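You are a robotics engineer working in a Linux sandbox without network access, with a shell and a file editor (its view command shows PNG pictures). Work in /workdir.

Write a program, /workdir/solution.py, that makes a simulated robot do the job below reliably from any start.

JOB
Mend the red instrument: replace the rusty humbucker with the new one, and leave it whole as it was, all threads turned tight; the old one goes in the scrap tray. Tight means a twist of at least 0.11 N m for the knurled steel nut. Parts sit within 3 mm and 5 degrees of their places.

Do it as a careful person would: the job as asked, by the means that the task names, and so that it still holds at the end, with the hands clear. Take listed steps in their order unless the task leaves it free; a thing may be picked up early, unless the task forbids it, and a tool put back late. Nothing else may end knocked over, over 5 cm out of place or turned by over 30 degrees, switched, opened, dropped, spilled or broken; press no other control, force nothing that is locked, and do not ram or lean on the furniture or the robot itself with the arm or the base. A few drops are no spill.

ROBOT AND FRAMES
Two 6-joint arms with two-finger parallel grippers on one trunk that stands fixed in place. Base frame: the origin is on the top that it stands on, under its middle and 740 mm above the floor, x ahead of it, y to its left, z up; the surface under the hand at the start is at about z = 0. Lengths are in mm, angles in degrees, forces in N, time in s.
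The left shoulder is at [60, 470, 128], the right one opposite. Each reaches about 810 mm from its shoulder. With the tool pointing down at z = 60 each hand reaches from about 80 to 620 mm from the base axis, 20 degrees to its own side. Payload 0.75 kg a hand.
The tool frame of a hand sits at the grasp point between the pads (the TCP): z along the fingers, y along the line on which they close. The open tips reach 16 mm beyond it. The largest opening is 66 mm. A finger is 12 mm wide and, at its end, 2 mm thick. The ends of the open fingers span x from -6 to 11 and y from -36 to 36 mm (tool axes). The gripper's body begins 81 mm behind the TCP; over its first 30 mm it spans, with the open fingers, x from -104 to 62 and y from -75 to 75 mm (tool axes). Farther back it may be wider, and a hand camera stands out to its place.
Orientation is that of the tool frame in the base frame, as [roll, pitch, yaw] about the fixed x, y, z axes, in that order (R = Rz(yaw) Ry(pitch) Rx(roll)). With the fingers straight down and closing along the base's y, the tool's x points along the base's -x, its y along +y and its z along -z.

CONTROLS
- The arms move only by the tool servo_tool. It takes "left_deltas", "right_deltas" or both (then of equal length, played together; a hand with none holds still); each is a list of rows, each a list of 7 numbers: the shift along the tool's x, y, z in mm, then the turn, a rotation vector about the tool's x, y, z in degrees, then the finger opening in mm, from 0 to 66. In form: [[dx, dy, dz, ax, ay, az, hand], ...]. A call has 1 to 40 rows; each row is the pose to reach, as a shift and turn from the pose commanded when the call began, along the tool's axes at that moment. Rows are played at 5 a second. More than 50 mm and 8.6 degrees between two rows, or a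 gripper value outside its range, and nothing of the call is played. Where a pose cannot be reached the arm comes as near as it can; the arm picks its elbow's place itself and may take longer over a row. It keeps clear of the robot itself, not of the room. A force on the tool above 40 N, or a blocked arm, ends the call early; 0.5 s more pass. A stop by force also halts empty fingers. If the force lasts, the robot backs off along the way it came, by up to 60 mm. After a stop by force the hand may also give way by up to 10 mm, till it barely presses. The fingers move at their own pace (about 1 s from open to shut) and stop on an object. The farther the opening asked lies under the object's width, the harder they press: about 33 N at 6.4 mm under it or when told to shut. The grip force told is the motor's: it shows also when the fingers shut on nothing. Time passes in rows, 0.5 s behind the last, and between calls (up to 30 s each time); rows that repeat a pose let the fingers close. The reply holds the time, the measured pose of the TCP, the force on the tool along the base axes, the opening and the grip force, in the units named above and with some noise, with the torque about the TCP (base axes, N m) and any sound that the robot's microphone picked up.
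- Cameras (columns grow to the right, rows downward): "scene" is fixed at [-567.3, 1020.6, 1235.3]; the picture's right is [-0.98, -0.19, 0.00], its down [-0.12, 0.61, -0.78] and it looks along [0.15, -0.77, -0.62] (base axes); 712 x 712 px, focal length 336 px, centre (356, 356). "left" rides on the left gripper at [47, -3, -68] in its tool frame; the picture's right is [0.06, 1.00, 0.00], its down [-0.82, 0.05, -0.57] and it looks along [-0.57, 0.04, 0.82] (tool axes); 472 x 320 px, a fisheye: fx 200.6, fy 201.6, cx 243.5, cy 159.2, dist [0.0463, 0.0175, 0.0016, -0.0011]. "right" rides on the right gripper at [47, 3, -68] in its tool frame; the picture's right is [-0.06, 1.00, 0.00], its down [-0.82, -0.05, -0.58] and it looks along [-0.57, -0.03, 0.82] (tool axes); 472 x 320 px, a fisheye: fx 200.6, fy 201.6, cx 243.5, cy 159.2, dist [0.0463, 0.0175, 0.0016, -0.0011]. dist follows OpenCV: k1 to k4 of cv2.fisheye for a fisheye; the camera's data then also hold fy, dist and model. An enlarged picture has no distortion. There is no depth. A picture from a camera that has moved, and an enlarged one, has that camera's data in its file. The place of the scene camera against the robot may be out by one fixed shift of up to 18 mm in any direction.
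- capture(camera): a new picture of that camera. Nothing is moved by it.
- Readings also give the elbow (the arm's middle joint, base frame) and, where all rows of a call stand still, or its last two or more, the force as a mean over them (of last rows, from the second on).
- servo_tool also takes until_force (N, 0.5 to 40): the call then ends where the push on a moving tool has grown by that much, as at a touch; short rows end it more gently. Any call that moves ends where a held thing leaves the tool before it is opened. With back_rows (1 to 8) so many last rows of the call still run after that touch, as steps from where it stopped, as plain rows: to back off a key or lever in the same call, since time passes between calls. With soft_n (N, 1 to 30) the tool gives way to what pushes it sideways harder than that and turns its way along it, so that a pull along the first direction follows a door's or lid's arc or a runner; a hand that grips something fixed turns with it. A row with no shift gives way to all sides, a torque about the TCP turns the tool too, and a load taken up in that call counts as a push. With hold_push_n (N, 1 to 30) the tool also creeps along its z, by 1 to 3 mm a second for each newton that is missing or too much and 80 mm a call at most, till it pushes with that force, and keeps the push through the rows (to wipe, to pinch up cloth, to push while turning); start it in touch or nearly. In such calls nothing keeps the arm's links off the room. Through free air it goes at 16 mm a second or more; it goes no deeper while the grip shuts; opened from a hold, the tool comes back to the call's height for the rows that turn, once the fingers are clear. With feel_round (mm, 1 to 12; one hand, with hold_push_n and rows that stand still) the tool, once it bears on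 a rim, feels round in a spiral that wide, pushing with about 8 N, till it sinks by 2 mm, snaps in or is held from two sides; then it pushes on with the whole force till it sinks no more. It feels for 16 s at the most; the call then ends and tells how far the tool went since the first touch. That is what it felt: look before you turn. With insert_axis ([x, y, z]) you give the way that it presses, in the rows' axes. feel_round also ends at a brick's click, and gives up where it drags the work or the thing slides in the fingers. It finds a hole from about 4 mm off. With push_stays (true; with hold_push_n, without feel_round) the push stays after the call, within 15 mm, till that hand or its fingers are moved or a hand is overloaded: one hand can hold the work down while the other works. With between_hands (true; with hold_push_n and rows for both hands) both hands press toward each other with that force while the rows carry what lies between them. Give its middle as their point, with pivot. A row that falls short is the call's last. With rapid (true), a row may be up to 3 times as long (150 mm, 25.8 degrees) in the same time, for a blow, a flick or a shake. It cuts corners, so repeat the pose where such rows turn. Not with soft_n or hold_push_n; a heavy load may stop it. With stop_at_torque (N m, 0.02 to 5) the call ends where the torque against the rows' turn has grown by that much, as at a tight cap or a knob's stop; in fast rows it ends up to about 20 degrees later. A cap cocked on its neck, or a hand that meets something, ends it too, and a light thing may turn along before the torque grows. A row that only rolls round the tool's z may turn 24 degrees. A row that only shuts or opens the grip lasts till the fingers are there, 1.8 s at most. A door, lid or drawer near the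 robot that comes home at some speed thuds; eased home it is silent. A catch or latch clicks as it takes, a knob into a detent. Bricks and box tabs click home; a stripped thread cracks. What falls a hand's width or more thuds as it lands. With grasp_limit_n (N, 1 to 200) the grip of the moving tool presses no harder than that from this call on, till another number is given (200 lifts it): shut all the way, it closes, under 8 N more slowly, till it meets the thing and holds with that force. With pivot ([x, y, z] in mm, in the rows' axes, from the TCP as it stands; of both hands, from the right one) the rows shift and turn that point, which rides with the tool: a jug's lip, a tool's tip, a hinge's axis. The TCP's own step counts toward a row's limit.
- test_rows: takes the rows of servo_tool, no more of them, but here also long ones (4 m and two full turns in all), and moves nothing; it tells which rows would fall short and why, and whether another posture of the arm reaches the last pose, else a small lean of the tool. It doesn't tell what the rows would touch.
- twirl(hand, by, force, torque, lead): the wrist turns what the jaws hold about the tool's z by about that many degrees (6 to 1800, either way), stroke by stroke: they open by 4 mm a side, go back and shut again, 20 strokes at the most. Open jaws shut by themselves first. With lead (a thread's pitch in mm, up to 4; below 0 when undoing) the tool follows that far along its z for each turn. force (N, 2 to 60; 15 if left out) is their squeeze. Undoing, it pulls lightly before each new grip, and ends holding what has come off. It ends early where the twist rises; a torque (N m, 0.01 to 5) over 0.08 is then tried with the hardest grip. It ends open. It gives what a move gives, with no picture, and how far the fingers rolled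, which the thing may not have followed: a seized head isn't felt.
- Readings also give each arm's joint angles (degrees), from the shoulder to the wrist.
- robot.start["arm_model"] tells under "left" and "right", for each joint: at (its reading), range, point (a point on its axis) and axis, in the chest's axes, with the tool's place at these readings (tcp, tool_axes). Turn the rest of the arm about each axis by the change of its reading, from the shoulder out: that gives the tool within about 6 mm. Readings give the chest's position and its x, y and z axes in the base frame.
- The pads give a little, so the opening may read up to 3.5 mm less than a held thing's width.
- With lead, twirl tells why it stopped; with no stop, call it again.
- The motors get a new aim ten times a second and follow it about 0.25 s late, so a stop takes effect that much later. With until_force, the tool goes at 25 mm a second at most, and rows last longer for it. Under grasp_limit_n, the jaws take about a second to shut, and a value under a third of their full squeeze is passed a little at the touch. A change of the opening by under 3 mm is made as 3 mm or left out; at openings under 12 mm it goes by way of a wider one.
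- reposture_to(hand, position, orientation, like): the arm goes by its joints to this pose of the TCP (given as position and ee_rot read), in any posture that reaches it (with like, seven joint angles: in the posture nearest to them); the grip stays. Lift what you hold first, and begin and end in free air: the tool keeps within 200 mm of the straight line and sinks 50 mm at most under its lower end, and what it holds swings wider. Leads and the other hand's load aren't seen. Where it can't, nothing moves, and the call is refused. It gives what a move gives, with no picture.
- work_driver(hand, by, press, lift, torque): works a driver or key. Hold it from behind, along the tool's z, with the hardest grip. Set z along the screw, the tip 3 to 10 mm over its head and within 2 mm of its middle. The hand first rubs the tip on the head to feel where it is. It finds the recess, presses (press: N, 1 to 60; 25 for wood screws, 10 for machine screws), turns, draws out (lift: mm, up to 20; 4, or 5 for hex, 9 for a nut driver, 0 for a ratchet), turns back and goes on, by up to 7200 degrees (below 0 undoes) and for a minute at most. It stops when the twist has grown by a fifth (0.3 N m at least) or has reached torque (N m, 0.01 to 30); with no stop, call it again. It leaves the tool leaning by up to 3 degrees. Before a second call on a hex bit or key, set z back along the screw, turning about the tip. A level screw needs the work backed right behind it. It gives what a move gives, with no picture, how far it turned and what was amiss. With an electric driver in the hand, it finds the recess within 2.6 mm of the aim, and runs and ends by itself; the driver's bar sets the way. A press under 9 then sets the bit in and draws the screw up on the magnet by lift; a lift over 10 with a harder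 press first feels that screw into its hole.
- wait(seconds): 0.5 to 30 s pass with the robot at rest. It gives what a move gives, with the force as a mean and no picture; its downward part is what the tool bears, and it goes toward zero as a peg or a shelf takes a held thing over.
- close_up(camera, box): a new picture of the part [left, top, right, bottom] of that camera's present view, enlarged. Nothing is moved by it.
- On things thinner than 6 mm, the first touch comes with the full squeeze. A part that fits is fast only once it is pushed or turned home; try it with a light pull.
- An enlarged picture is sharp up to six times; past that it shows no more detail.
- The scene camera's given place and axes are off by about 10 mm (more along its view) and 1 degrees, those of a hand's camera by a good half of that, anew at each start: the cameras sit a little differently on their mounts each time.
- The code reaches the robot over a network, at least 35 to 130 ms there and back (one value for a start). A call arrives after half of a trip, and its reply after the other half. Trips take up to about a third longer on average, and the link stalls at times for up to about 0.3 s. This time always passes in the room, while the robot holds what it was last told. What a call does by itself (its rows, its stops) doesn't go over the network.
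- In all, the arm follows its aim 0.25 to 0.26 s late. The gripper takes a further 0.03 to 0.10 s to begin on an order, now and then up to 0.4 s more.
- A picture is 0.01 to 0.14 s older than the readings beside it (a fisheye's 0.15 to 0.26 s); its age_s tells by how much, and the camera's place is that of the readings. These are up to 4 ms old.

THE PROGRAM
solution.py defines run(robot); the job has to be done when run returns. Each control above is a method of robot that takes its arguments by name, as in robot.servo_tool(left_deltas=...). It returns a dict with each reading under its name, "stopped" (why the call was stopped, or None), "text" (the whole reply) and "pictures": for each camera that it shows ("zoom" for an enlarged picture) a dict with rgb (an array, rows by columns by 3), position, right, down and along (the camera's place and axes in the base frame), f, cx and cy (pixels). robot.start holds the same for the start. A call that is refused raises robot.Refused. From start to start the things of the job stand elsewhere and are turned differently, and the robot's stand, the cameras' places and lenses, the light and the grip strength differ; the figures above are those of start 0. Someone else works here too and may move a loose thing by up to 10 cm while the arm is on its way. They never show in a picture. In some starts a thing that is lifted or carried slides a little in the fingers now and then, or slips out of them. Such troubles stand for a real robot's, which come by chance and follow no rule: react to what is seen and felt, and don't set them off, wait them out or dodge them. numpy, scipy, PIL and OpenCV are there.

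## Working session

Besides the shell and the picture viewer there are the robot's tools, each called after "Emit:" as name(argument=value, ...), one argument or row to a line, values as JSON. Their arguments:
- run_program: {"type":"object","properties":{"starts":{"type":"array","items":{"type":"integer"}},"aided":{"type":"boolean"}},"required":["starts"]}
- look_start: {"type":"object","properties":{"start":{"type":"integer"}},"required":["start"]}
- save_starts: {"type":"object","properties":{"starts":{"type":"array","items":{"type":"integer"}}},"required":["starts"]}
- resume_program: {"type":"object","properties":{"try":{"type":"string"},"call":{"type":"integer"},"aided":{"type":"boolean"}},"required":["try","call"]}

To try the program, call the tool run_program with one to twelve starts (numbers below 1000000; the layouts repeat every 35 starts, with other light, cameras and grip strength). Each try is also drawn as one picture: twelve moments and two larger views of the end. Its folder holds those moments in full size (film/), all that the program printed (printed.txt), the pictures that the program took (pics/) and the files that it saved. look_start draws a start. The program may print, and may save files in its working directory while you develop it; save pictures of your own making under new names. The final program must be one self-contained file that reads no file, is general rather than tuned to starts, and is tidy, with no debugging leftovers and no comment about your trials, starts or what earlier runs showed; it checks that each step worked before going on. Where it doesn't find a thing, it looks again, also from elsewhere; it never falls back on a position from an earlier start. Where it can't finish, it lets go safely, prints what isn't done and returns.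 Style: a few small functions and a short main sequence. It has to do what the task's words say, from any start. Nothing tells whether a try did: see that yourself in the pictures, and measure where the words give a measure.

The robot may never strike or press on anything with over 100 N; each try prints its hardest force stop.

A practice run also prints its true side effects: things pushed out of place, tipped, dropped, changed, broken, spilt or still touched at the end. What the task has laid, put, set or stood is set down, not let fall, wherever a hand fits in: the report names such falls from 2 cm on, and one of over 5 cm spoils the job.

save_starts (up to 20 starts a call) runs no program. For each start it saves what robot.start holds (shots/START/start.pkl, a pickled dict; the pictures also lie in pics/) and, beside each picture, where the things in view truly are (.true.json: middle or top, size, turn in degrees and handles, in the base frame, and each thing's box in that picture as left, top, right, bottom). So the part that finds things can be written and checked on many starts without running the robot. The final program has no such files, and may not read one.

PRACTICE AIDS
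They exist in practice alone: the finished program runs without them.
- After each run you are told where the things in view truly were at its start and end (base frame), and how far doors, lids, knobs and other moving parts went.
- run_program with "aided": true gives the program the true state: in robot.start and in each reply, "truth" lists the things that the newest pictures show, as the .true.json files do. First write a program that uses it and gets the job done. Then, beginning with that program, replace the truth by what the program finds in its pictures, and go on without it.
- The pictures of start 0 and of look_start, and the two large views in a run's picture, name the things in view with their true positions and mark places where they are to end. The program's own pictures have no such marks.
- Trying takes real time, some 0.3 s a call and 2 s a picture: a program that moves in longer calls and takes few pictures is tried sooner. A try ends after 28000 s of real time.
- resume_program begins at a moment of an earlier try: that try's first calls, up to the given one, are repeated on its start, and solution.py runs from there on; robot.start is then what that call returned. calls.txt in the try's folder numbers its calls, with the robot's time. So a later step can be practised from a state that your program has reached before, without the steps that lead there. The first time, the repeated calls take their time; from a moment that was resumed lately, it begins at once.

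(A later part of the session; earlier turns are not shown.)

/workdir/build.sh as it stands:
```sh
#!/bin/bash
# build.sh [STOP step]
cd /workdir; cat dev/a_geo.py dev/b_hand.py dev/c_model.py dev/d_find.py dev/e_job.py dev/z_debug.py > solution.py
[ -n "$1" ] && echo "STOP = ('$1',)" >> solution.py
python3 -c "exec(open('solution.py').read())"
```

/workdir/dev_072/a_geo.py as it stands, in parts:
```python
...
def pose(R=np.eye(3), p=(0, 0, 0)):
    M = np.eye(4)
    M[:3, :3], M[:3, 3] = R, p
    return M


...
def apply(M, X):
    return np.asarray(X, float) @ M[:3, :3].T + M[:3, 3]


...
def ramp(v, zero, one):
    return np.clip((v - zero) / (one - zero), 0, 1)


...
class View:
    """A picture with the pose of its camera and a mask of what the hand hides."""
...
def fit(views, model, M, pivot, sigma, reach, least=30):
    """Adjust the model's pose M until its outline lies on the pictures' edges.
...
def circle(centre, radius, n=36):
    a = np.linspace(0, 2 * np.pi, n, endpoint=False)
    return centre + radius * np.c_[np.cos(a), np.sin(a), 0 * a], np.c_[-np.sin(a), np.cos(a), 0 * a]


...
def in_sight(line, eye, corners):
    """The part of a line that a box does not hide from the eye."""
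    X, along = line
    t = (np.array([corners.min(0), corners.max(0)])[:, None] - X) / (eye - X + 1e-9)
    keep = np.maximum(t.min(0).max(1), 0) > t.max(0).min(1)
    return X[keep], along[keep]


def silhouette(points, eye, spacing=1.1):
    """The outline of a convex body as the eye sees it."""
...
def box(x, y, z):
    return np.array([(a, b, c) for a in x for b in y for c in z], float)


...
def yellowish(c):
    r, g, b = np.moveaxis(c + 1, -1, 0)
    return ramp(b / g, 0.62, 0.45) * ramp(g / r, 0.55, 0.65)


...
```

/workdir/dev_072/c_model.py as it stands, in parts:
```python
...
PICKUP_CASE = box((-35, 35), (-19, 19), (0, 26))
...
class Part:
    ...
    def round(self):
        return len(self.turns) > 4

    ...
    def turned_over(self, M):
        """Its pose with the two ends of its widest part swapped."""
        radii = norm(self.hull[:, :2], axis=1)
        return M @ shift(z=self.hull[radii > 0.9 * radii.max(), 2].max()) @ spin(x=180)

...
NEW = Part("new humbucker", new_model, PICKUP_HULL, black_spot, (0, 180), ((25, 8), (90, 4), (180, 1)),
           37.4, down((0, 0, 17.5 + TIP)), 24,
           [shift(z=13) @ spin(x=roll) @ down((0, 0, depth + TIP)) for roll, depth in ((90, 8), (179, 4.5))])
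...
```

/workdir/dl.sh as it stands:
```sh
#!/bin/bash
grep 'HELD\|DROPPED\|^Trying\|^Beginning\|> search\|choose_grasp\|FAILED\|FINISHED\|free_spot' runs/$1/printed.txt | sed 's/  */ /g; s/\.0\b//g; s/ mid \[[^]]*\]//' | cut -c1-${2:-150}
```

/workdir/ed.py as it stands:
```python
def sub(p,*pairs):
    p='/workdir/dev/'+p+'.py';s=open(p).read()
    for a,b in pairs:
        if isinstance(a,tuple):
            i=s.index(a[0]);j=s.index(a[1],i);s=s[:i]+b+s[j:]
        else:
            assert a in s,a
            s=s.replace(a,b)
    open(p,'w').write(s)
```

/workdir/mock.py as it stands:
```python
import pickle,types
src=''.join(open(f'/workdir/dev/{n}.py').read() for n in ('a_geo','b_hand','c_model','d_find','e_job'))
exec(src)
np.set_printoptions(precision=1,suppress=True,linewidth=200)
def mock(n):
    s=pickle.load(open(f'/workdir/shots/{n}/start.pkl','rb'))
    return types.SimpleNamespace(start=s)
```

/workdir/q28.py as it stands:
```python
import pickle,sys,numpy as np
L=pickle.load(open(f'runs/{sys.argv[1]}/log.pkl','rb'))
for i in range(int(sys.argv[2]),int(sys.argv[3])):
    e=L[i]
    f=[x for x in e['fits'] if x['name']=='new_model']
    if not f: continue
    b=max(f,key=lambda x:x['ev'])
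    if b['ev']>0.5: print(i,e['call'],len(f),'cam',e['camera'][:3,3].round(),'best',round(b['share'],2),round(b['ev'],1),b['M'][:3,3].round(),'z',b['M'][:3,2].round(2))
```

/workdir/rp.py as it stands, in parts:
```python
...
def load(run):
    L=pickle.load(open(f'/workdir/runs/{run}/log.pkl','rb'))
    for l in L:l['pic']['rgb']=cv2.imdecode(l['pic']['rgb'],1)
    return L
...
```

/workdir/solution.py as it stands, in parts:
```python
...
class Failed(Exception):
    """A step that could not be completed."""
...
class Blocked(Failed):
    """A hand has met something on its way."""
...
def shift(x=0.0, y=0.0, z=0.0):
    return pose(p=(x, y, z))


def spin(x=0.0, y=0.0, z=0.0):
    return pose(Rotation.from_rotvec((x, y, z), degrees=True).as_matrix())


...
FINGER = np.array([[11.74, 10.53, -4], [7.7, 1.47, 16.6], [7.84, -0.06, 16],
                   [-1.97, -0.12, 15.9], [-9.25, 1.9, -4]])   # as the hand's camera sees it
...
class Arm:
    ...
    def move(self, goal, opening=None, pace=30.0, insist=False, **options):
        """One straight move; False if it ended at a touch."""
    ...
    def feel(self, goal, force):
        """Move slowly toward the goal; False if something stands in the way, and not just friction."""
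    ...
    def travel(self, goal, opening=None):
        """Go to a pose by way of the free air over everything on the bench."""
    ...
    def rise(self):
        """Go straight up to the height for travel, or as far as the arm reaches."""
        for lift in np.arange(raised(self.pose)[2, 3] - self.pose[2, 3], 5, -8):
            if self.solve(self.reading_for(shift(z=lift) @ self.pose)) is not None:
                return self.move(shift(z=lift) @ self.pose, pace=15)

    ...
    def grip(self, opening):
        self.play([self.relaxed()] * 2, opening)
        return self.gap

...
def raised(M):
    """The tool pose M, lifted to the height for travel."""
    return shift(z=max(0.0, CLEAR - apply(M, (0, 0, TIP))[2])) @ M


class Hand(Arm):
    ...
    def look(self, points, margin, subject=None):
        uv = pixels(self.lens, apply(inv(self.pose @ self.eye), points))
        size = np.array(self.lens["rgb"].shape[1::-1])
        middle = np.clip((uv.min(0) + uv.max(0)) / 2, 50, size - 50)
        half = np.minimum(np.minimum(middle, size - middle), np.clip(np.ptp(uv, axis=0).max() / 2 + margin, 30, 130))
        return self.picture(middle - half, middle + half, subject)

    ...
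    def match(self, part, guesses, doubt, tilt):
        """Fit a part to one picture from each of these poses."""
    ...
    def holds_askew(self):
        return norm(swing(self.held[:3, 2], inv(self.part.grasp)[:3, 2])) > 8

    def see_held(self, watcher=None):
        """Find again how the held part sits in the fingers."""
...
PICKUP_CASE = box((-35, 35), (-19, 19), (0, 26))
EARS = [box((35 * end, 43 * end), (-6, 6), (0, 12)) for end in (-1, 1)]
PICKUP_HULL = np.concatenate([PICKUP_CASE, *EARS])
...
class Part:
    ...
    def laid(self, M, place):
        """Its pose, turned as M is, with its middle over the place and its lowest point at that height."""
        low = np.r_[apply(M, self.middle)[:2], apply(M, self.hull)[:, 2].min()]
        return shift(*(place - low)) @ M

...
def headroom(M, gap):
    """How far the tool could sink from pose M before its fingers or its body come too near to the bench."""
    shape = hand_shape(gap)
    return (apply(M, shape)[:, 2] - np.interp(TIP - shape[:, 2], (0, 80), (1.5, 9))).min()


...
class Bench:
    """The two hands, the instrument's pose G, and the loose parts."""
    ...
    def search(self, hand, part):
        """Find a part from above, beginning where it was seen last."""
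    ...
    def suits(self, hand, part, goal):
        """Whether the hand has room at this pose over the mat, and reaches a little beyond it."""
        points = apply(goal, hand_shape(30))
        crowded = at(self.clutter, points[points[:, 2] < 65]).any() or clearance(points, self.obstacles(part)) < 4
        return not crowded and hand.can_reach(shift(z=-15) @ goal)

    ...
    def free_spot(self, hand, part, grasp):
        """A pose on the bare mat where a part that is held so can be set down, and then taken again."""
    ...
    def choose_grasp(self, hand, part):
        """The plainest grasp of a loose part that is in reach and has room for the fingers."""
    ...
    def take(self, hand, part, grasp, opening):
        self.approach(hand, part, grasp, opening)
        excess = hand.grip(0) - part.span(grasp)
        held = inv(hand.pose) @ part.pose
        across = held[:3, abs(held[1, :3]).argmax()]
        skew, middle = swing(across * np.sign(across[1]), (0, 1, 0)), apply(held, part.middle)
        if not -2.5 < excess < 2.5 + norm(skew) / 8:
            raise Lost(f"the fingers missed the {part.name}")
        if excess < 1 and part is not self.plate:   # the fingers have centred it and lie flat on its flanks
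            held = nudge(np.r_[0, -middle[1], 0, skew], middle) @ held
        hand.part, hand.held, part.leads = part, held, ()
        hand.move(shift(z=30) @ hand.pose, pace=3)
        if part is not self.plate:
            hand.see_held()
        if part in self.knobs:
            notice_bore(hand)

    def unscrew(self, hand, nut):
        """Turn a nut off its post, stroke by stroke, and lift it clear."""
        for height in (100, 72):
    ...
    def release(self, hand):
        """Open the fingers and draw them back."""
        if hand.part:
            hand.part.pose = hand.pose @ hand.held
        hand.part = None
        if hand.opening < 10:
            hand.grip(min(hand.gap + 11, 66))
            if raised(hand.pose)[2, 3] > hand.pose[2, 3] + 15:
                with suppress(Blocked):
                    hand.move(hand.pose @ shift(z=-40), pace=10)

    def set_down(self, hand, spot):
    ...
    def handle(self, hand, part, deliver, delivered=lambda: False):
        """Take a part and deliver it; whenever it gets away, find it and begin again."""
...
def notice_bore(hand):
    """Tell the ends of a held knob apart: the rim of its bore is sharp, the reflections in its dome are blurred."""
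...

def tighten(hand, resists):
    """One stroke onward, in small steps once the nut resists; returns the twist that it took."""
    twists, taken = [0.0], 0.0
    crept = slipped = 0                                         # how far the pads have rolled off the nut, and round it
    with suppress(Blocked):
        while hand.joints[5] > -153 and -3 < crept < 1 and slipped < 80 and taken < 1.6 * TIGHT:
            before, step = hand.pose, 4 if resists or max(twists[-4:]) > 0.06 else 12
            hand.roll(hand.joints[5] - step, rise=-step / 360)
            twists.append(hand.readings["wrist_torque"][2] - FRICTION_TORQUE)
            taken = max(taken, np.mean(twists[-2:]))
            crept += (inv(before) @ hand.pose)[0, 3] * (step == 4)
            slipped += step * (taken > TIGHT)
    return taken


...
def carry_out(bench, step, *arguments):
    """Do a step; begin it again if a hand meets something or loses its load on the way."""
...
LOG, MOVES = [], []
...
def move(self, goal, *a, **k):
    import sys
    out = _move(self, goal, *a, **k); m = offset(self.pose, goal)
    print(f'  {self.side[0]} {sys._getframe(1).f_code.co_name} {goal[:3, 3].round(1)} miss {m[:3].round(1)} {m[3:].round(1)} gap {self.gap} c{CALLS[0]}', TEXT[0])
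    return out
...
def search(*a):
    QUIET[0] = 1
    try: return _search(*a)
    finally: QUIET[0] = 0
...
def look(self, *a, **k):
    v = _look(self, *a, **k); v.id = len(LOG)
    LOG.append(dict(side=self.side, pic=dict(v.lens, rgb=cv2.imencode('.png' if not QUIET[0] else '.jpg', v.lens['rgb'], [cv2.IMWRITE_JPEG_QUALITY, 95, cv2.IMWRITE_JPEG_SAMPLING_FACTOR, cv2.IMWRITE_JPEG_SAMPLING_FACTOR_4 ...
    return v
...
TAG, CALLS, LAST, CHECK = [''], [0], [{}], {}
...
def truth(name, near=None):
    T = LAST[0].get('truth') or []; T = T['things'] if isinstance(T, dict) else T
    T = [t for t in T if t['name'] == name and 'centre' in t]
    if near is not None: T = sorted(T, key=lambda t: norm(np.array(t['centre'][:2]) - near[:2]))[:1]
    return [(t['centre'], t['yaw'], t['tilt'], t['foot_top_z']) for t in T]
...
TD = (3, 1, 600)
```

```bash
cd /workdir; grep -n 'PICKUP_CASE\|PICKUP_HULL' dev/[a-e]_*.py; cat > e1.py <<'E'
from ed import sub
sub('c_model',
("""EARS = [box""","""ROUNDED_CASE = np.concatenate([circle(corner, 4, 16)[0] for corner in box((-31, 31), (-15, 15), (0, 26))])
EARS = [box"""),
("""        return [(*silhouette(PICKUP_CASE, eye, 2.2), lambda inside, _: colour(inside)),
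""","""        case = in_sight(silhouette(ROUNDED_CASE, eye, 2.2), eye, EARS[int(eye[0] > 0)])
        return [(*case, lambda inside, _: colour(inside)),
"""))
E
PYTHONPATH=. python3 e1.py; rm -f m.png; OMP_NUM_THREADS=1 python3 q29.py 076_start0 87 101 114 140; cp m.png m2.png; OMP_NUM_THREADS=1 python3 q29.py 076_start3 83 142 159 162; python3 -c "
import cv2,numpy as np
a=np.vstack([cv2.imread('m2.png'),cv2.imread('m.png')]);cv2.imwrite('m.png',cv2.resize(a,None,fx=.8,fy=.8,interpolation=cv2.INTER_AREA))"
```

```text
dev/c_model.py:31:PICKUP_CASE = box((-35, 35), (-19, 19), (0, 26))
dev/c_model.py:33:PICKUP_HULL = np.concatenate([PICKUP_CASE, *EARS])
dev/c_model.py:75:        return [(*silhouette(PICKUP_CASE, eye, 2.2), lambda inside, _: colour(inside)),
dev/c_model.py:76:                *[(*in_sight(silhouette(ear, eye), eye, PICKUP_CASE), yellow_tone) for ear in EARS]]
dev/c_model.py:191:NEW = Part("new humbucker", new_model, PICKUP_HULL, black_spot, (0, 180), ((25, 8), (90, 4), (180, 1)),
```

View /workdir/m.png

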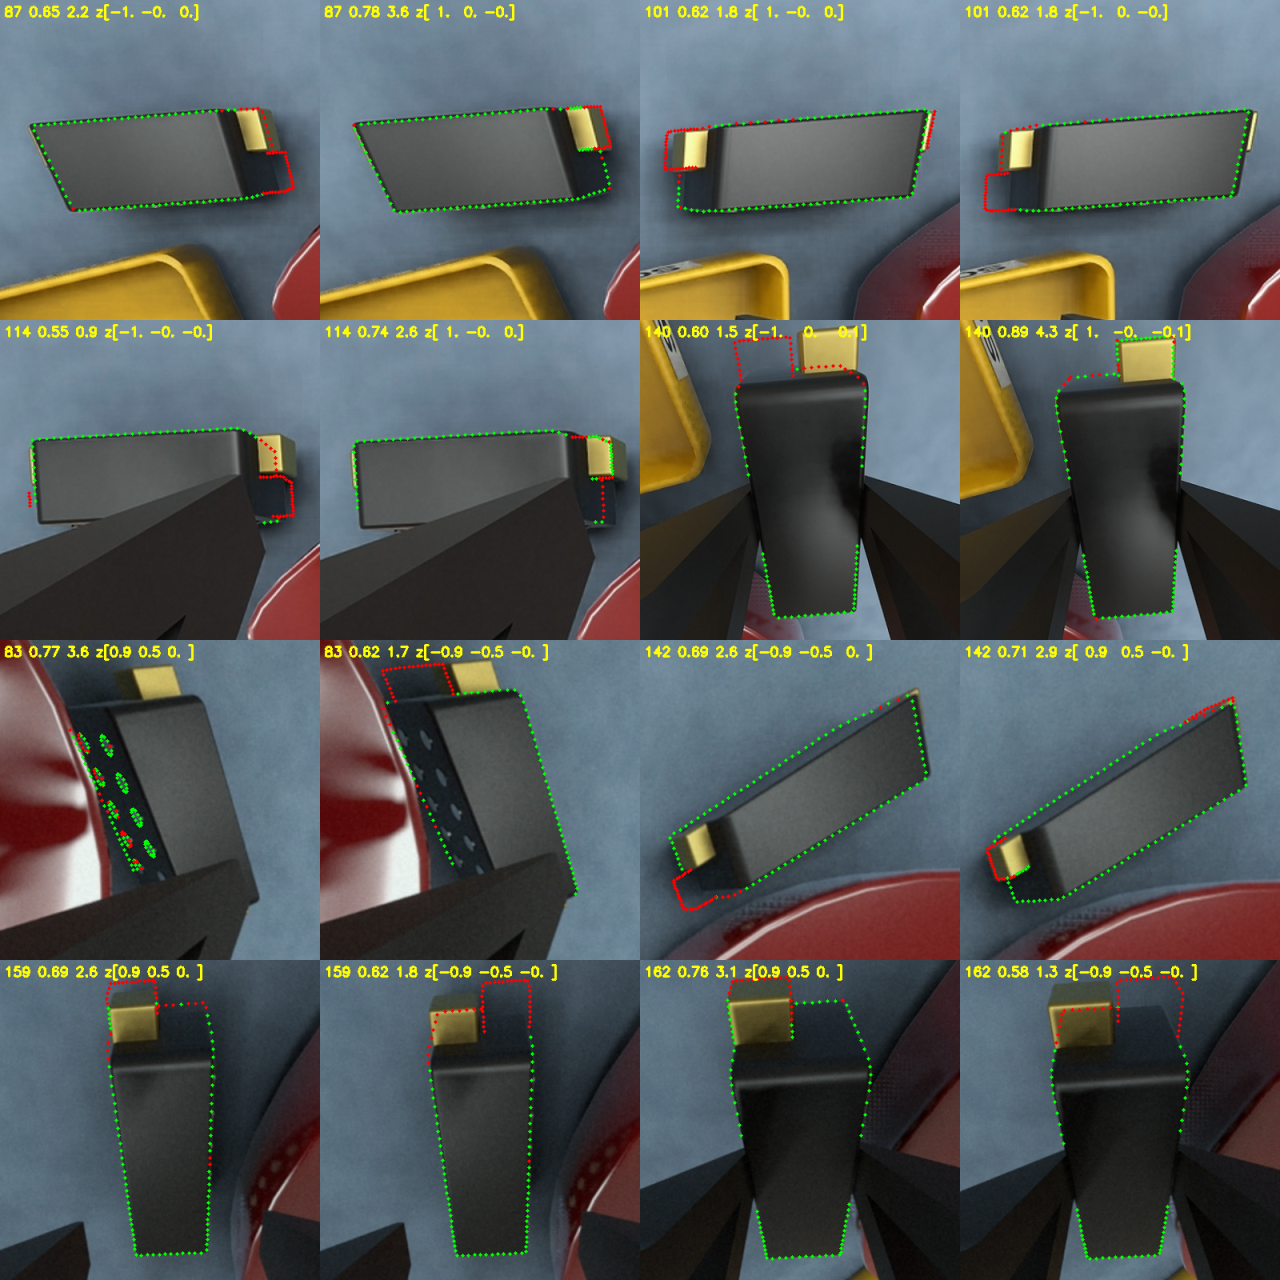

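```bash
cd /workdir; cat > e1.py <<'E'
from ed import sub
sub('c_model',
("""        case = in_sight(silhouette(ROUNDED_CASE, eye, 2.2), eye, EARS[int(eye[0] > 0)])
""","""        case = in_sight(silhouette(ROUNDED_CASE, eye, 2.2), eye, EARS[int(eye[0] > 0)])
        axis = 1 + abs(eye[1:]).argmax()
        faces = [ear[(ear - ear.mean(0))[:, axis] * eye[axis] > 0] for ear in EARS]
"""),
("""*[(*in_sight(silhouette(ear, eye), eye, PICKUP_CASE), yellow_tone) for ear in EARS]]""",
"""*[(*in_sight(silhouette(face, eye), eye, PICKUP_CASE), brass_tone) for face in faces]]"""))
sub('a_geo',
("""def cream_tone""","""def brass_tone(a, b):
    return yellowish(a) * ramp(a[..., 0] - b[..., 0], 5, 25)


def cream_tone"""))
E
PYTHONPATH=. python3 e1.py; cat > q31.py <<'E'
exec(open('/workdir/rp.py').read().split("if __name__")[0])
L=load(sys.argv[1]);out=[]
for i in map(int,sys.argv[2:]):
    l=L[i];f=max([x for x in l['fits'] if x['name']=='new_model'],key=lambda x:x['ev'])
    v=View(l['pic'],f['camera']);v.hidden=np.unpackbits(l['fits'][0]['hidden'])[:v.hidden.size].reshape(v.hidden.shape);v.gap=l['gap']
    r=[NEW.fit(v,M,(4,4,4,5,5,5),25) for M in (f['M'],NEW.turned_over(f['M']))]
    print(i,'old %.2f'%f['share'],*[f'| {m.share:.2f} {m.evidence:.1f} z{m.pose[:3,2].round(1)} {apply(m.pose,NEW.middle).round()}' for m in r])
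E
export OMP_NUM_THREADS=1; python3 q31.py 076_start0 87 101 114 137 139 140 141; python3 q31.py 076_start3 83 129 142 159 161 162 163; python3 q28.py 076_start0 142 260 2>/dev/null | awk '{print}' | cut -c1-110 | grep -v 'best 0\.[45]' | head -24
```

```text
87 old 0.70 | 0.67 2.3 z[-1. -0.  0.] [ 210. -294.   24.] | 0.83 4.1 z[ 1.   0.  -0.1] [ 209. -299.   19.]
101 old 0.64 | 0.66 2.2 z[ 1. -0.  0.] [ 226. -307.   20.] | 0.64 2.0 z[-1.  0. -0.] [ 226. -309.   20.]
114 old 0.59 | 0.57 1.1 z[-1. -0. -0.] [ 209. -304.   10.] | 0.91 4.0 z[ 1. -0.  0.] [ 209. -300.   13.]
137 old 0.67 | 0.77 3.4 z[-1.  0.  0.] [ 209. -294.   12.] | 0.88 4.5 z[ 1. -0.  0.] [ 209. -298.   15.]
139 old 0.69 | 0.69 2.6 z[-1.   0.   0.1] [ 208. -295.   14.] | 0.90 4.9 z[ 1. -0.  0.] [ 209. -298.   16.]
140 old 0.53 | 0.62 1.6 z[-1.   0.   0.1] [ 209. -296.   48.] | 0.87 4.1 z[ 1.  -0.  -0.1] [ 209. -298.   49.]
141 old 0.56 | 0.55 1.0 z[-1.   0.   0.3] [ 207. -295.   49.] | 0.80 3.3 z[ 1.  -0.  -0.2] [ 208. -297.   49.]
83 old 0.74 | 0.77 3.6 z[0.9 0.5 0. ] [ 185. -198.   16.] | 0.65 1.9 z[-0.9 -0.5 -0. ] [ 184. -198.   15.]
129 old 0.56 | 0.76 3.4 z[0.9 0.5 0. ] [ 186. -202.   14.] | 0.50 0.5 z[-0.9 -0.4  0. ] [ 187. -207.   10.]
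142 old 0.69 | 0.72 2.9 z[-0.9 -0.5  0. ] [ 190. -207.   28.] | 0.78 3.6 z[ 0.9  0.5 -0. ] [ 188. -200.   21.]
159 old 0.65 | 0.93 5.0 z[0.9 0.5 0. ] [ 188. -198.   18.] | 0.65 2.0 z[-0.9 -0.5 -0. ] [ 187. -195.   21.]
161 old 0.63 | 0.83 4.0 z[0.9 0.5 0. ] [ 188. -198.   21.] | 0.64 2.0 z[-0.9 -0.5 -0. ] [ 187. -197.   20.]
162 old 0.55 | 0.93 4.6 z[0.9 0.5 0. ] [ 188. -197.   49.] | 0.60 1.5 z[-0.9 -0.5 -0. ] [ 187. -197.   49.]
163 old 0.54 | 0.99 5.1 z[ 0.9  0.5 -0. ] [ 187. -197.   49.] | 0.46 0.1 z[-0.9 -0.5  0. ] [ 188. -198.   51.]
146 314 32 cam [ 230. -421.  180.] best 0.71 2.9 [ 206. -343.    4.] z [-0.76  0.65  0.04]
147 315 32 cam [ 230. -421.  180.] best 0.69 2.7 [ 206. -343.    5.] z [-0.76  0.65  0.  ]
150 318 32 cam [ 230. -421.  180.] best 0.7 2.8 [ 206. -343.    4.] z [-0.76  0.65  0.04]
160 330 38 cam [ 198. -334.  242.] best 0.91 3.8 [ 201. -342.   25.] z [-0.09  0.01 -1.  ]
161 331 38 cam [ 198. -334.  242.] best 0.91 3.8 [ 201. -342.   26.] z [-0.1 -0.  -1. ]
178 390 3 cam [ 183. -375.  155.] best 0.82 4.6 [ 203. -341.   23.] z [-0.04  0.05 -1.  ]
179 392 3 cam [ 177. -376.  108.] best 0.65 2.5 [ 203. -341.   25.] z [-0.    0.01 -1.  ]
181 397 3 cam [ 175. -373.  126.] best 0.67 2.6 [ 204. -341.   56.] z [ 0.01  0.02 -1.  ]
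186 415 26 cam [ 194. -424.  164.] best 0.75 3.6 [ 126. -315.   25.] z [ 0.02 -0.03 -1.  ]
187 416 36 cam [ 194. -424.  164.] best 0.76 3.8 [ 126. -315.   25.] z [ 0.02 -0.03 -1.  ]
203 494 3 cam [  95. -345.  154.] best 0.89 5.5 [ 122. -315.   21.] z [ 0.02  0.03 -1.  ]
204 496 3 cam [  93. -349.  106.] best 0.7 3.1 [ 124. -315.   22.] z [-0.    0.04 -1.  ]
207 508 28 cam [  99. -351.  201.] best 0.77 4.0 [ 128. -316.   25.] z [-0.01 -0.03 -1.  ]
208 509 28 cam [  99. -351.  201.] best 0.86 5.0 [ 128. -316.   26.] z [-0.03 -0.02 -1.  ]
215 587 3 cam [ 103. -345.  156.] best 0.89 5.5 [ 121. -316.   24.] z [-0.07  0.03 -1.  ]
216 589 3 cam [ 100. -351.  108.] best 0.72 3.3 [ 123. -315.   23.] z [ 0.01  0.03 -1.  ]
217 594 3 cam [  94. -349.  122.] best 0.62 2.0 [ 124. -316.   55.] z [ 0.01  0.03 -1.  ]
218 606 3 cam [ 155. -344.  133.] best 0.69 3.0 [ 195. -351.   22.] z [ 0.08  0.02 -1.  ]
223 677 3 cam [ 142. -349.  147.] best 0.67 2.7 [ 194. -350.   24.] z [ 0.04  0.02 -1.  ]
224 678 3 cam [ 142. -349.  147.] best 0.71 3.2 [ 195. -351.   23.] z [ 0.03  0.02 -1.  ]
225 680 3 cam [ 151. -349.  105.] best 0.71 3.3 [ 195. -351.   23.] z [ 0.03  0.01 -1.  ]
228 695 3 cam [ 154. -347.  134.] best 0.65 2.5 [ 194. -351.   25.] z [ 0.02  0.02 -1.  ]
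235 746 3 cam [ 148. -349.  152.] best 0.68 2.9 [ 193. -352.   23.] z [ 0.04  0.02 -1.  ]
236 747 3 cam [ 148. -349.  152.] best 0.74 3.7 [ 194. -352.   22.] z [ 0.04  0.01 -1.  ]
```

```bash
cd /workdir; export OMP_NUM_THREADS=1; rm -f m.png; python3 q31.py 076_start0 146 160 178 179 181 186 204 207 217 218 225; python3 q29.py 076_start0 146 179 181 218
```

```text
146 old 0.71 | 0.70 2.7 z[-0.8  0.6  0. ] [ 196. -335.    5.] | 0.38 -0.9 z[ 0.8 -0.6 -0. ] [ 196. -334.    4.]
160 old 0.91 | 0.97 4.2 z[-0.1  0.  -1. ] [ 199. -342.   15.] | 0.45 -0.0 z[ 0.1 -0.   1. ] [ 199. -341.   12.]
178 old 0.82 | 0.80 4.2 z[-0.  0. -1.] [ 202. -341.   11.] | 0.34 -1.6 z[ 0.1 -0.   1. ] [ 203. -340.   10.]
179 old 0.65 | 0.89 5.2 z[ 0.  0. -1.] [ 203. -341.   12.] | 0.34 -1.6 z[0. 0. 1.] [ 203. -341.   12.]
181 old 0.67 | 0.81 3.9 z[ 0.  0. -1.] [ 204. -342.   44.] | 0.27 -2.6 z[ 0. -0.  1.] [ 204. -342.   44.]
186 old 0.75 | 0.96 5.8 z[ 0. -0. -1.] [ 127. -315.   12.] | 0.20 -3.5 z[-0.  0.  1.] [ 132. -311.   15.]
204 old 0.70 | 0.86 4.8 z[-0.  0. -1.] [ 124. -315.   10.] | 0.34 -1.6 z[ 0. -0.  1.] [ 124. -315.   11.]
207 old 0.77 | 0.96 6.1 z[ 0.1  0.  -1. ] [ 129. -317.   10.] | 0.34 -1.6 z[0. 0. 1.] [ 128. -316.   11.]
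217 old 0.62 | 0.82 4.1 z[-0.  0. -1.] [ 124. -316.   43.] | 0.27 -2.6 z[ 0. -0.  1.] [ 124. -316.   44.]
218 old 0.69 | 0.74 3.4 z[ 0.  0. -1.] [ 195. -350.   11.] | 0.34 -1.6 z[ 0. -0.  1.] [ 195. -350.   12.]
225 old 0.71 | 0.81 4.3 z[ 0.  0. -1.] [ 195. -351.   11.] | 0.34 -1.6 z[0. 0. 1.] [ 195. -351.   12.]
```

View /workdir/m.png

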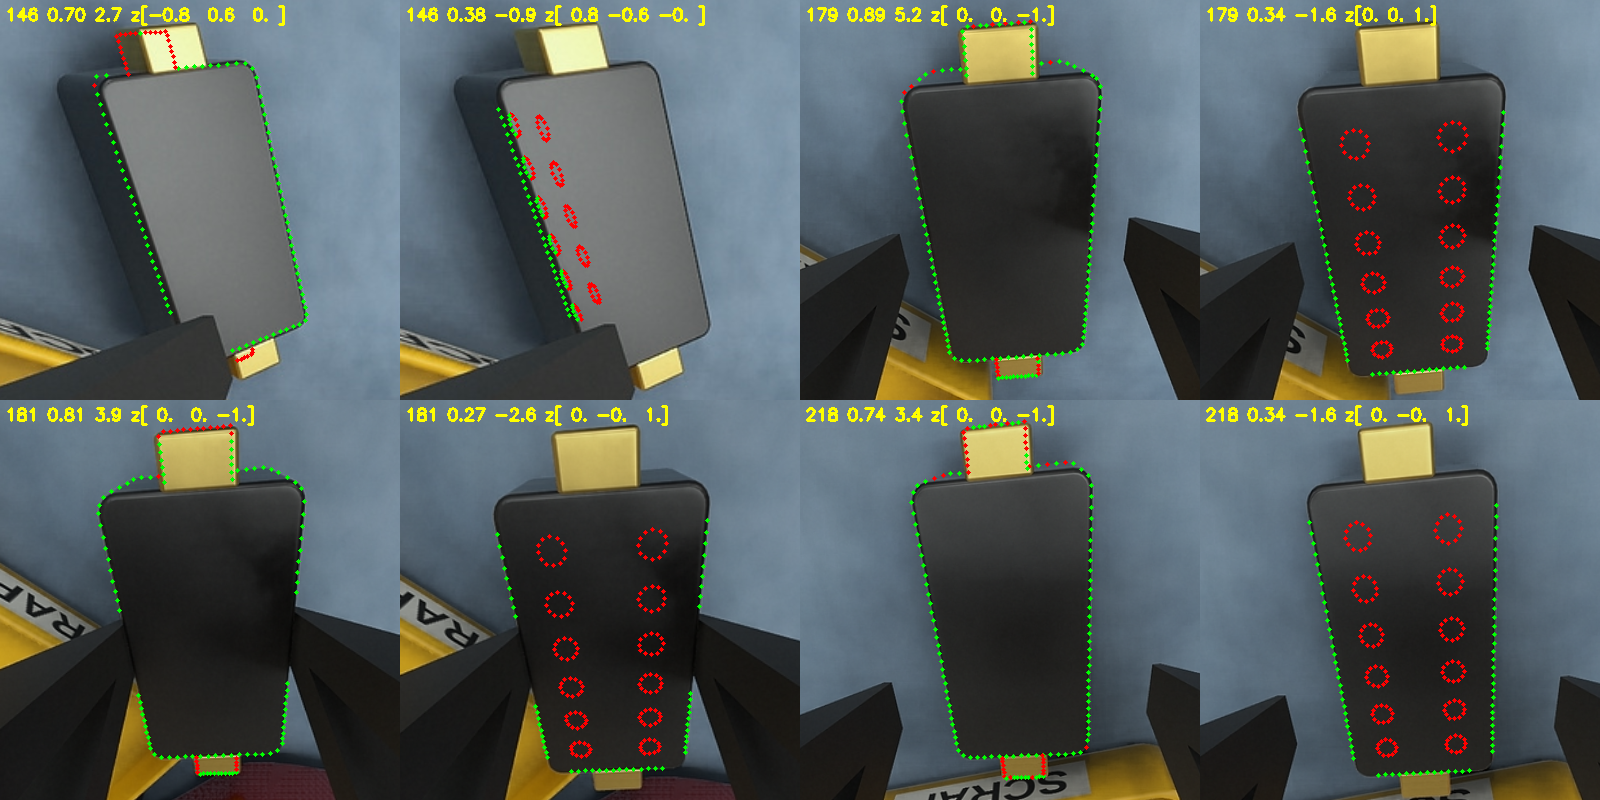

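```bash
cd /workdir; cat > e1.py <<'E'
from ed import sub
sub('c_model',("(-6, 6), (0, 12))","(-6.3, 6.3), (0, 12))"))
sub('e_job',
("""            notice_bore(hand)
""","""            notice_bore(hand)
        if part is self.new and hand.holds_askew():
            notice_ears(hand)
"""),
("""def tighten(""",'''def notice_ears(hand):
    """Tell the faces of a humbucker that was taken on its side apart by its ears, now that they are seen close."""
    M = hand.pose @ hand.held
    supposed, reverse = hand.match(hand.part, [M, hand.part.turned_over(M)], 3, 5)
    if reverse.share > supposed.share + 0.1:
        hand.held = inv(hand.pose) @ reverse.pose
        raise Blocked("the humbucker faces the other way")


def tighten('''),
("""            if raised(hand.pose)[2, 3] > hand.pose[2, 3] + 15:
                with suppress(Blocked):
                    hand.move(hand.pose @ shift(z=-40), pace=10)
""","""            back = -40 * hand.pose[:3, 2]
            if abs(hand.pose[2, 1]) > 0.77:         # the upper finger tips over what was set down on its edge
                back[2] = 2
            if raised(hand.pose)[2, 3] > hand.pose[2, 3] + 15:
                with suppress(Blocked):
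                    hand.move(shift(*back) @ hand.pose, pace=10)
"""))
E
PYTHONPATH=. python3 e1.py
cat > tdrop3.py <<'E'
def t_drop(bench, flips, budget):
    part, hand = bench.new, bench.right
    def held():
        hand.rise()
        if hand.holds_askew(): raise Blocked('askew')
        hand.see_held()
        print('HELD at call', CALLS[0], truth('new humbucker'))
    def spoil():
        hand.held = part.turned_over(hand.held)
        try: bench.set_down(hand, bench.free_spot(hand, part, inv(hand.held)))
        except Lost: pass
        bench.search(hand, part)
    for n in flips:
        LIMIT[0] = CALLS[0] + budget
        carry_out(bench, lambda b: b.handle(hand, part, held))
        LIMIT[0] = CALLS[0] + budget
        spoil()
        if n == 2:
            bench.take(hand, part, *bench.choose_grasp(hand, part)); spoil()
        print('DROPPED at call', CALLS[0])
    LIMIT[0] = CALLS[0] + budget
    carry_out(bench, lambda b: b.handle(hand, part, held))
LIMIT = [1e9]
_cg = Bench.choose_grasp
def cg(self, *a):
    if CALLS[0] > LIMIT[0]: raise Failed('enough')
    print('HELD? truth', truth('new humbucker'))
    return _cg(self, *a)
Bench.choose_grasp = cg
_steps = steps
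def steps():
    s = _steps()
    return s[:3] + [('drop', t_drop, *TD)]
E
./build.sh; cat tdrop3.py >> solution.py; echo "TD = ((1, 2), 500)" >> solution.py; python3 -c "import ast;ast.parse(open('solution.py').read())"
```

```text
(no output)
```

Emit:
run_program(
  starts=[0,5,9],
  aided=true,
)

```text
start 0: the program ran to its end; ended at 331 s after 896 calls; force stops 0; side effects: none; picture: runs/077_start0/film.png
truly, at the start (base frame, mm): new humbucker middle [169.0, -265.0, 14.0], turned 145.0 degrees; scratch plate middle [349.0, 17.0, 58.0], turned -90.0 degrees; knurled steel nut middle [277.0, 65.0, 56.0], turned -90.0 degrees; dome knob middle [277.0, 65.0, 71.0], turned -90.0 degrees; rusty humbucker middle [366.0, -13.0, 50.0], turned -90.0 degrees; scrap tray top [319.0, -349.0, 4.0], turned -81.0 degrees; bass neck middle [415.0, 566.0, 13.0], turned -90.0 degrees; scrap tray middle [319.0, -349.0, 15.0], turned -81.0 degrees; bass tuner middle [204.0, 440.0, 28.0], turned -88.0 degrees; bass tuner middle [201.0, 555.0, 28.0], turned -94.0 degrees; bass tuner middle [202.0, 325.0, 28.0], turned -92.0 degrees; folded teal t-shirt middle [324.0, -648.0, 31.0], turned -89.0 degrees; folded teal t-shirt middle [327.0, -644.0, 10.0], turned -91.0 degrees; bass tuner middle [204.0, 670.0, 28.0], turned -87.0 degrees; leaflet middle [606.0, 757.0, 133.0], turned -90.0 degrees; leaflet middle [616.0, -102.0, 133.0], turned -93.0 degrees
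truly, at the end (base frame, mm): new humbucker middle [150.0, -329.0, 14.0], turned -16.0 degrees; scratch plate middle [349.0, 17.0, 58.0], turned -90.0 degrees; knurled steel nut middle [277.0, 65.0, 56.0], turned -90.0 degrees; dome knob middle [277.0, 65.0, 71.0], turned -90.0 degrees; rusty humbucker middle [366.0, -13.0, 50.0], turned -90.0 degrees; scrap tray top [319.0, -349.0, 4.0], turned -81.0 degrees; scrap tray middle [319.0, -349.0, 15.0], turned -81.0 degrees; bass tuner middle [202.0, 325.0, 28.0], turned -92.0 degrees; bass tuner middle [204.0, 440.0, 28.0], turned -88.0 degrees; folded teal t-shirt middle [324.0, -648.0, 31.0], turned -89.0 degrees; folded teal t-shirt middle [327.0, -644.0, 10.0], turned -91.0 degrees; bass neck middle [415.0, 566.0, 13.0], turned -90.0 degrees; bass tuner middle [201.0, 555.0, 28.0], turned -94.0 degrees

start 5: the program ran to its end; ended at 248 s after 250 calls; force stops 0; side effects: new humbucker is still touched; picture: runs/077_start5/film.png
truly, at the start (base frame, mm): new humbucker middle [272.0, -349.0, 14.0], turned -124.0 degrees; scratch plate middle [349.0, 17.0, 58.0], turned -90.0 degrees; knurled steel nut middle [266.0, -33.0, 56.0], turned -90.0 degrees; dome knob middle [277.0, 65.0, 71.0], turned -90.0 degrees; dome knob middle [270.0, 15.0, 71.0], turned -90.0 degrees; rusty humbucker middle [366.0, -13.0, 50.0], turned -90.0 degrees; scrap tray top [410.0, -416.0, 4.0], turned -94.0 degrees; scrap tray middle [410.0, -416.0, 15.0], turned -94.0 degrees; leaflet middle [610.0, -142.0, 133.0], turned -93.0 degrees; folded teal t-shirt middle [324.0, -648.0, 31.0], turned -89.0 degrees; folded teal t-shirt middle [327.0, -644.0, 10.0], turned -91.0 degrees; bass tuner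 middle [202.0, 325.0, 28.0], turned -92.0 degrees
truly, at the end (base frame, mm): new humbucker middle [249.0, -470.0, 114.0], turned -122.0 degrees; scratch plate middle [349.0, 17.0, 58.0], turned -90.0 degrees; knurled steel nut middle [266.0, -33.0, 56.0], turned -90.0 degrees; dome knob middle [277.0, 65.0, 71.0], turned -90.0 degrees; dome knob middle [270.0, 15.0, 71.0], turned -90.0 degrees; rusty humbucker middle [366.0, -13.0, 50.0], turned -90.0 degrees; scrap tray top [410.0, -416.0, 4.0], turned -94.0 degrees; scrap tray middle [410.0, -416.0, 15.0], turned -94.0 degrees; folded teal t-shirt middle [324.0, -648.0, 31.0], turned -89.0 degrees; folded teal t-shirt middle [327.0, -644.0, 10.0], turned -91.0 degrees; bass tuner middle [202.0, 325.0, 28.0], turned -92.0 degrees; bass tuner middle [204.0, 440.0, 28.0], turned -88.0 degrees; bass neck middle [415.0, 566.0, 13.0], turned -90.0 degrees; bass tuner middle [201.0, 555.0, 28.0], turned -94.0 degrees

start 9: the program ran to its end; ended at 211 s after 281 calls; force stops 0; side effects: new humbucker is still touched; picture: runs/077_start9/film.png
truly, at the start (base frame, mm): new humbucker middle [193.0, -332.0, 14.0], turned -2.0 degrees; scratch plate middle [349.0, 17.0, 58.0], turned -90.0 degrees; knurled steel nut middle [277.0, 65.0, 56.0], turned -90.0 degrees; knurled steel nut middle [270.0, 15.0, 56.0], turned -90.0 degrees; knurled steel nut middle [266.0, -33.0, 56.0], turned -90.0 degrees; dome knob middle [277.0, 65.0, 71.0], turned -90.0 degrees; dome knob middle [270.0, 15.0, 71.0], turned -90.0 degrees; rusty humbucker middle [366.0, -13.0, 50.0], turned -90.0 degrees; scrap tray top [357.0, -387.0, 4.0], turned -83.0 degrees; bass neck middle [415.0, 566.0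, 13.0], turned -90.0 degrees; scrap tray middle [357.0, -387.0, 15.0], turned -83.0 degrees; bass tuner middle [204.0, 440.0, 28.0], turned -88.0 degrees; bass tuner middle [201.0, 555.0, 28.0], turned -94.0 degrees; bass tuner middle [202.0, 325.0, 28.0], turned -92.0 degrees; folded teal t-shirt middle [324.0, -648.0, 31.0], turned -89.0 degrees; folded teal t-shirt middle [327.0, -644.0, 10.0], turned -91.0 degrees
truly, at the end (base frame, mm): new humbucker middle [207.0, -339.0, 117.0], turned 79.0 degrees; scratch plate middle [349.0, 17.0, 58.0], turned -90.0 degrees; knurled steel nut middle [270.0, 15.0, 56.0], turned -90.0 degrees; knurled steel nut middle [266.0, -33.0, 56.0], turned -90.0 degrees; dome knob middle [270.0, 15.0, 71.0], turned -90.0 degrees; rusty humbucker middle [366.0, -13.0, 50.0], turned -90.0 degrees; scrap tray top [357.0, -387.0, 4.0], turned -83.0 degrees; scrap tray middle [357.0, -387.0, 15.0], turned -83.0 degrees; bass tuner middle [202.0, 325.0, 28.0], turned -92.0 degrees; bass tuner middle [204.0, 440.0, 28.0], turned -88.0 degrees; folded teal t-shirt middle [324.0, -648.0, 31.0], turned -89.0 degrees; folded teal t-shirt middle [327.0, -644.0, 10.0], turned -91.0 degrees; bass neck middle [415.0, 566.0, 13.0], turned -90.0 degrees; bass tuner middle [201.0, 555.0, 28.0], turned -94.0 degrees; leaflet middle [610.0, -165.0, 133.0], turned -95.0 degrees
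```

```bash
cd /workdir; for s in 0 5 9; do echo "-- $s"; ./dl.sh 077_start$s 150 | tail -n +3; done
```

```text
-- 0
HELD? truth [([169, -265, 14], 145, 0, [0, 27])]
 > choose_grasp [ 164.6 -268. -1.7 53.5 0.6] [-0. -0. -0. -0. 0. 0.] 49.4
HELD at call 93 [([168, -265, 114], 144, 0, [101, 128])]
 > free_spot [ 194. -354. 26. -177.5 180. ]
 > search new humbucker [ 192.9 -353. 0. -176.8 0.5] true [([200, -349, 14], 95, 0, [0, 27])]
DROPPED at call 155
HELD? truth [([200, -349, 14], 95, 0, [0, 27])]
 > choose_grasp [ 192.9 -353. 0. 3.2 0.5] [ 0. 0. 0. 0. -0. -0.] 49.4
HELD at call 166 [([199, -350, 119], 94, 0, [105, 132])]
 > free_spot [ 204. -432. 26. -187.7 180. ]
Beginning the step again: the new humbucker cannot be set down there
 > free_spot [ 168. -304. 26. -237.7 180. ]
Trying again: the new humbucker cannot be set down there
 > free_spot [ 144. -338. 26. 72.3 180. ]
FAILED drop enough || 2.07 times; it has an f, cx and cy of its own ['run', 'carry_out', 't_drop', 'carry_out', '<lambda>', 'handle', 'pick_up', 'cg']
-- 5
HELD? truth [([272, -349, 14], -124, 0, [0, 27])]
 > choose_grasp [ 274.6 -347.4 1.7 -34. 0.3] [-0. 0. 0. -0. -0. -0.] 49.4
HELD at call 86 [([271, -353, 114], -126, 1, [100, 128])]
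 > free_spot [ 212. -358.8 47.5 42. 120. ]
 > search new humbucker [ 187.7 -378.8 2.8 64.6 1.2] true [([184, -384, 14], 157, 0, [0, 27])]
DROPPED at call 114
HELD? truth [([184, -384, 14], 157, 0, [0, 27])]
 > choose_grasp [ 187.7 -378.8 2.8 -115.4 1.2] [ -3.36 0. -0.44 0. -15. 0. ] 49.4
 > free_spot [ 228. -342. 0. 0.4 0. ]
Trying again: the new humbucker is not where it was
 > search new humbucker [ 274.8 -414.5 3.6 72.2 0.3] true [([276, -417, 14], 163, 0, [0, 27])]
HELD? truth [([276, -417, 14], 163, 0, [0, 27])]
 > choose_grasp [ 274.8 -414.5 3.6 -107.8 0.3] [ 0. 0. 0. -0. -0. 0.] 49.4
HELD at call 153 [([274, -420, 114], 162, 1, [100, 128])]
 > free_spot [ 206. -342. 26. -120.1 180. ]
 > search new humbucker [ 205.3 -342.7 1.1 -117.2 0.8] true [([202, -345, 14], -28, 0, [0, 27])]
HELD? truth [([202, -345, 14], -28, 0, [0, 27])]
 > choose_grasp [ 205.3 -342.7 1.1 62.8 0.8] [ 0. 0. 0. 0. -0. 0.] 49.4
 > free_spot [ 236. -428.7 46.8 -247.2 120. ]
 > search new humbucker [ 242. -472.9 -0.7 -212.5 0.5] true [([248, -467, 14], -121, 0, [0, 27])]
DROPPED at call 231
HELD? truth [([248, -467, 14], -121, 0, [0, 27])]
 > choose_grasp [ 242. -472.9 -0.7 -32.5 0.5] [ 0. 0. -0. 0. 0. -0.] 49.4
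HELD at call 250 [([249, -470, 114], -122, 1, [99, 128])]
FINISHED
-- 9
HELD? truth [([193, -332, 14], -2, 0, [0, 27])]
 > choose_grasp [ 196.7 -328.7 2.1 88.6 0.5] [ 0. 0. 0. 0. 0. -0.] 49.4
HELD at call 71 [([193, -332, 116], -1, 1, [102, 130])]
 > free_spot [ 228. -340. 26. -181.2 180. ]
 > search new humbucker [ 229.4 -341.7 -0.2 -181.9 1. ] true [([227, -344, 14], -93, 0, [0, 27])]
DROPPED at call 100
HELD? truth [([227, -344, 14], -93, 0, [0, 27])]
 > choose_grasp [ 229.4 -341.7 -0.2 -1.9 1. ] [-0. 0. 0. 0. -0. -0.] 49.4
HELD at call 111 [([225, -346, 115], -92, 1, [101, 130])]
 > free_spot [ 186. -318. 26. -19. 180.]
 > search new humbucker [ 189.6 -318.1 0.6 -19.9 1.3] true [([185, -322, 14], 69, 0, [0, 27])]
HELD? truth [([185, -322, 14], 69, 0, [0, 27])]
 > choose_grasp [ 189.6 -318.1 0.6 -199.9 1.3] [ 0. 0. 0. 0. -0. -0.] 49.4
 > free_spot [ 210. -338. 26. -9.7 180. ]
 > search new humbucker [ 213.2 -336.9 1.4 -11.1 1.1] true [([209, -341, 14], 78, 0, [0, 27])]
DROPPED at call 266
HELD? truth [([209, -341, 14], 78, 0, [0, 27])]
 > choose_grasp [ 213.2 -336.9 1.4 -191.1 1.1] [-0. 0. 0. 0. 0. -0.] 49.4
HELD at call 281 [([207, -339, 117], 79, 1, [103, 130])]
FINISHED
```

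```bash
cd /workdir; cat > troll.py <<'E'
def t_drop(bench):
    part, hand = bench.new, bench.right
    def show(t):
        hand.look(apply(hand.pose, FINGER), 80); print('ROLL', t, 'pic', len(LOG) - 1, hand.pose[:3, 3].round(1), 'roll', round(float(np.degrees(np.arcsin(hand.pose[2, 1]))), 1), truth('new humbucker'))
    def held():
        hand.rise()
    for roll, extra_open, level in TD:
        carry_out(bench, lambda b: b.handle(hand, part, held))
        posture = part.laid(spin(x=roll), np.zeros(3))
        for turn in (0, 30, -30, 60, -60, 90, -90, 180):
            goal = shift(200, -340) @ spin(z=turn) @ posture @ inv(hand.held)
            if bench.suits(hand, part, goal): break
        print('ROLL plan', roll, turn, 'headroom', headroom(goal, 48), goal[:3, 3])
        hand.travel(shift(z=40) @ goal); hand.feel(shift(z=-20) @ goal, 6); show('down')
        hand.part.pose = hand.pose @ hand.held; hand.part = None
        hand.grip(hand.gap + extra_open); show('open')
        back = -40 * hand.pose[:3, 2]
        if level: back[2] = 2
        with suppress(Blocked): hand.move(shift(*back) @ hand.pose, pace=5)
        show('back')
        bench.search(hand, part)
_steps = steps
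def steps():
    s = _steps()
    return s[:3] + [('drop', t_drop)]
E
./build.sh; cat troll.py >> solution.py; echo "TD = ((60, 11, 1), (60, 5, 1), (66, 5, 1), (75, 5, 1))" >> solution.py
```

```text
(no output)
```

Emit:
run_program(
  starts=[5],
  aided=true,
)

```text
start 5: the program ran to its end; ended at 234 s after 199 calls; force stops 0; side effects: none; picture: runs/078_start5/film.png
truly, at the start (base frame, mm): new humbucker middle [272.0, -349.0, 14.0], turned -124.0 degrees; scratch plate middle [349.0, 17.0, 58.0], turned -90.0 degrees; knurled steel nut middle [266.0, -33.0, 56.0], turned -90.0 degrees; dome knob middle [277.0, 65.0, 71.0], turned -90.0 degrees; dome knob middle [270.0, 15.0, 71.0], turned -90.0 degrees; rusty humbucker middle [366.0, -13.0, 50.0], turned -90.0 degrees; scrap tray top [410.0, -416.0, 4.0], turned -94.0 degrees; scrap tray middle [410.0, -416.0, 15.0], turned -94.0 degrees; leaflet middle [610.0, -142.0, 133.0], turned -93.0 degrees; folded teal t-shirt middle [324.0, -648.0, 31.0], turned -89.0 degrees; folded teal t-shirt middle [327.0, -644.0, 10.0], turned -91.0 degrees; bass tuner middle [202.0, 325.0, 28.0], turned -92.0 degrees
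truly, at the end (base frame, mm): new humbucker middle [206.0, -347.0, 14.0], turned -88.0 degrees; scratch plate middle [349.0, 17.0, 58.0], turned -90.0 degrees; knurled steel nut middle [266.0, -33.0, 56.0], turned -90.0 degrees; dome knob middle [277.0, 65.0, 71.0], turned -90.0 degrees; dome knob middle [270.0, 15.0, 71.0], turned -90.0 degrees; rusty humbucker middle [366.0, -13.0, 50.0], turned -90.0 degrees; scrap tray top [410.0, -416.0, 4.0], turned -94.0 degrees; bass tuner middle [202.0, 325.0, 28.0], turned -92.0 degrees; scrap tray middle [410.0, -416.0, 15.0], turned -94.0 degrees; bass tuner middle [204.0, 440.0, 28.0], turned -88.0 degrees; bass neck middle [415.0, 566.0, 13.0], turned -90.0 degrees; bass tuner middle [201.0, 555.0, 28.0], turned -94.0 degrees; folded teal t-shirt middle [324.0, -648.0, 31.0], turned -89.0 degrees; folded teal t-shirt middle [327.0, -644.0, 10.0], turned -91.0 degrees; leaflet middle [610.0, -142.0, 133.0], turned -93.0 degrees
```

```bash
cd /workdir; grep -h 'ROLL\|FAILED\|Trying\|free_spot' runs/078_start5/printed.txt | cut -c1-170
```

```text
ROLL plan 60 180 headroom -0.3089462267637195 [ 199.34 -322.87   32.92]
ROLL down pic 24 [ 199.9 -318.4   31.6] roll 60.0 [([205.0, -338.0, 23.0], 93.0, 58, [-1.0, 46.0])]
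ROLL open pic 25 [ 200.1 -318.1   31.6] roll 60.0 [([206.0, -358.0, 14.0], 93.0, 0, [0.0, 27.0])]
ROLL back pic 26 [ 194.1 -280.7   33. ] roll 60.2 [([206.0, -358.0, 14.0], 93.0, 0, [0.0, 27.0])]
ROLL plan 60 180 headroom -1.2531301426482848 [ 199.72 -322.52   33.07]
ROLL down pic 34 [ 199.9 -319.    31.2] roll 60.7 [([205.0, -338.0, 23.0], -87.0, 59, [-1.0, 46.0])]
ROLL open pic 35 [ 199.9 -318.8   31.3] roll 60.6 [([206.0, -358.0, 14.0], -87.0, 0, [0.0, 27.0])]
ROLL back pic 36 [ 194.2 -281.2   31.9] roll 61.2 [([206.0, -358.0, 14.0], -87.0, 0, [0.0, 27.0])]
ROLL plan 66 180 headroom -14.40044078693159 [ 199.68 -322.22   30.58]
ROLL down pic 44 [ 201.4 -317.2   32.9] roll 65.5 [([206.0, -337.0, 26.0], 94.0, 64, [3.0, 50.0])]
ROLL open pic 45 [ 201.4 -316.9   32.8] roll 65.5 [([207.0, -356.0, 14.0], 93.0, 0, [0.0, 27.0])]
ROLL back pic 46 [ 191.6 -284.7   37.4] roll 67.6 [([207.0, -356.0, 14.0], 93.0, 0, [0.0, 27.0])]
ROLL plan 75 180 headroom -36.17125687318624 [ 200.09 -320.56   26.71]
ROLL down pic 54 [ 201.5 -313.9   49.1] roll 75.5 [([205.0, -334.0, 46.0], -85.0, 73, [23.0, 68.0])]
ROLL open pic 55 [ 201.7 -313.4   49.1] roll 75.4 [([206.0, -347.0, 14.0], -88.0, 0, [0.0, 27.0])]
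ROLL back pic 56 [ 193.3 -273.6   51.1] roll 76.2 [([206.0, -347.0, 14.0], -88.0, 0, [0.0, 27.0])]
```

```bash
cd /workdir; sed -i 's/for roll, extra_open, level in TD:/for roll, extra_open, level, tips in TD:\n        part.grasp = down((0, 0, tips + TIP))/' troll.py; ./build.sh; cat troll.py >> solution.py; echo "TD = ((60, 11, 1, 12), (60, 5, 1, 12), (57, 5, 1, 9), (60, 11, 1, 9))" >> solution.py
```

```text
(no output)
```

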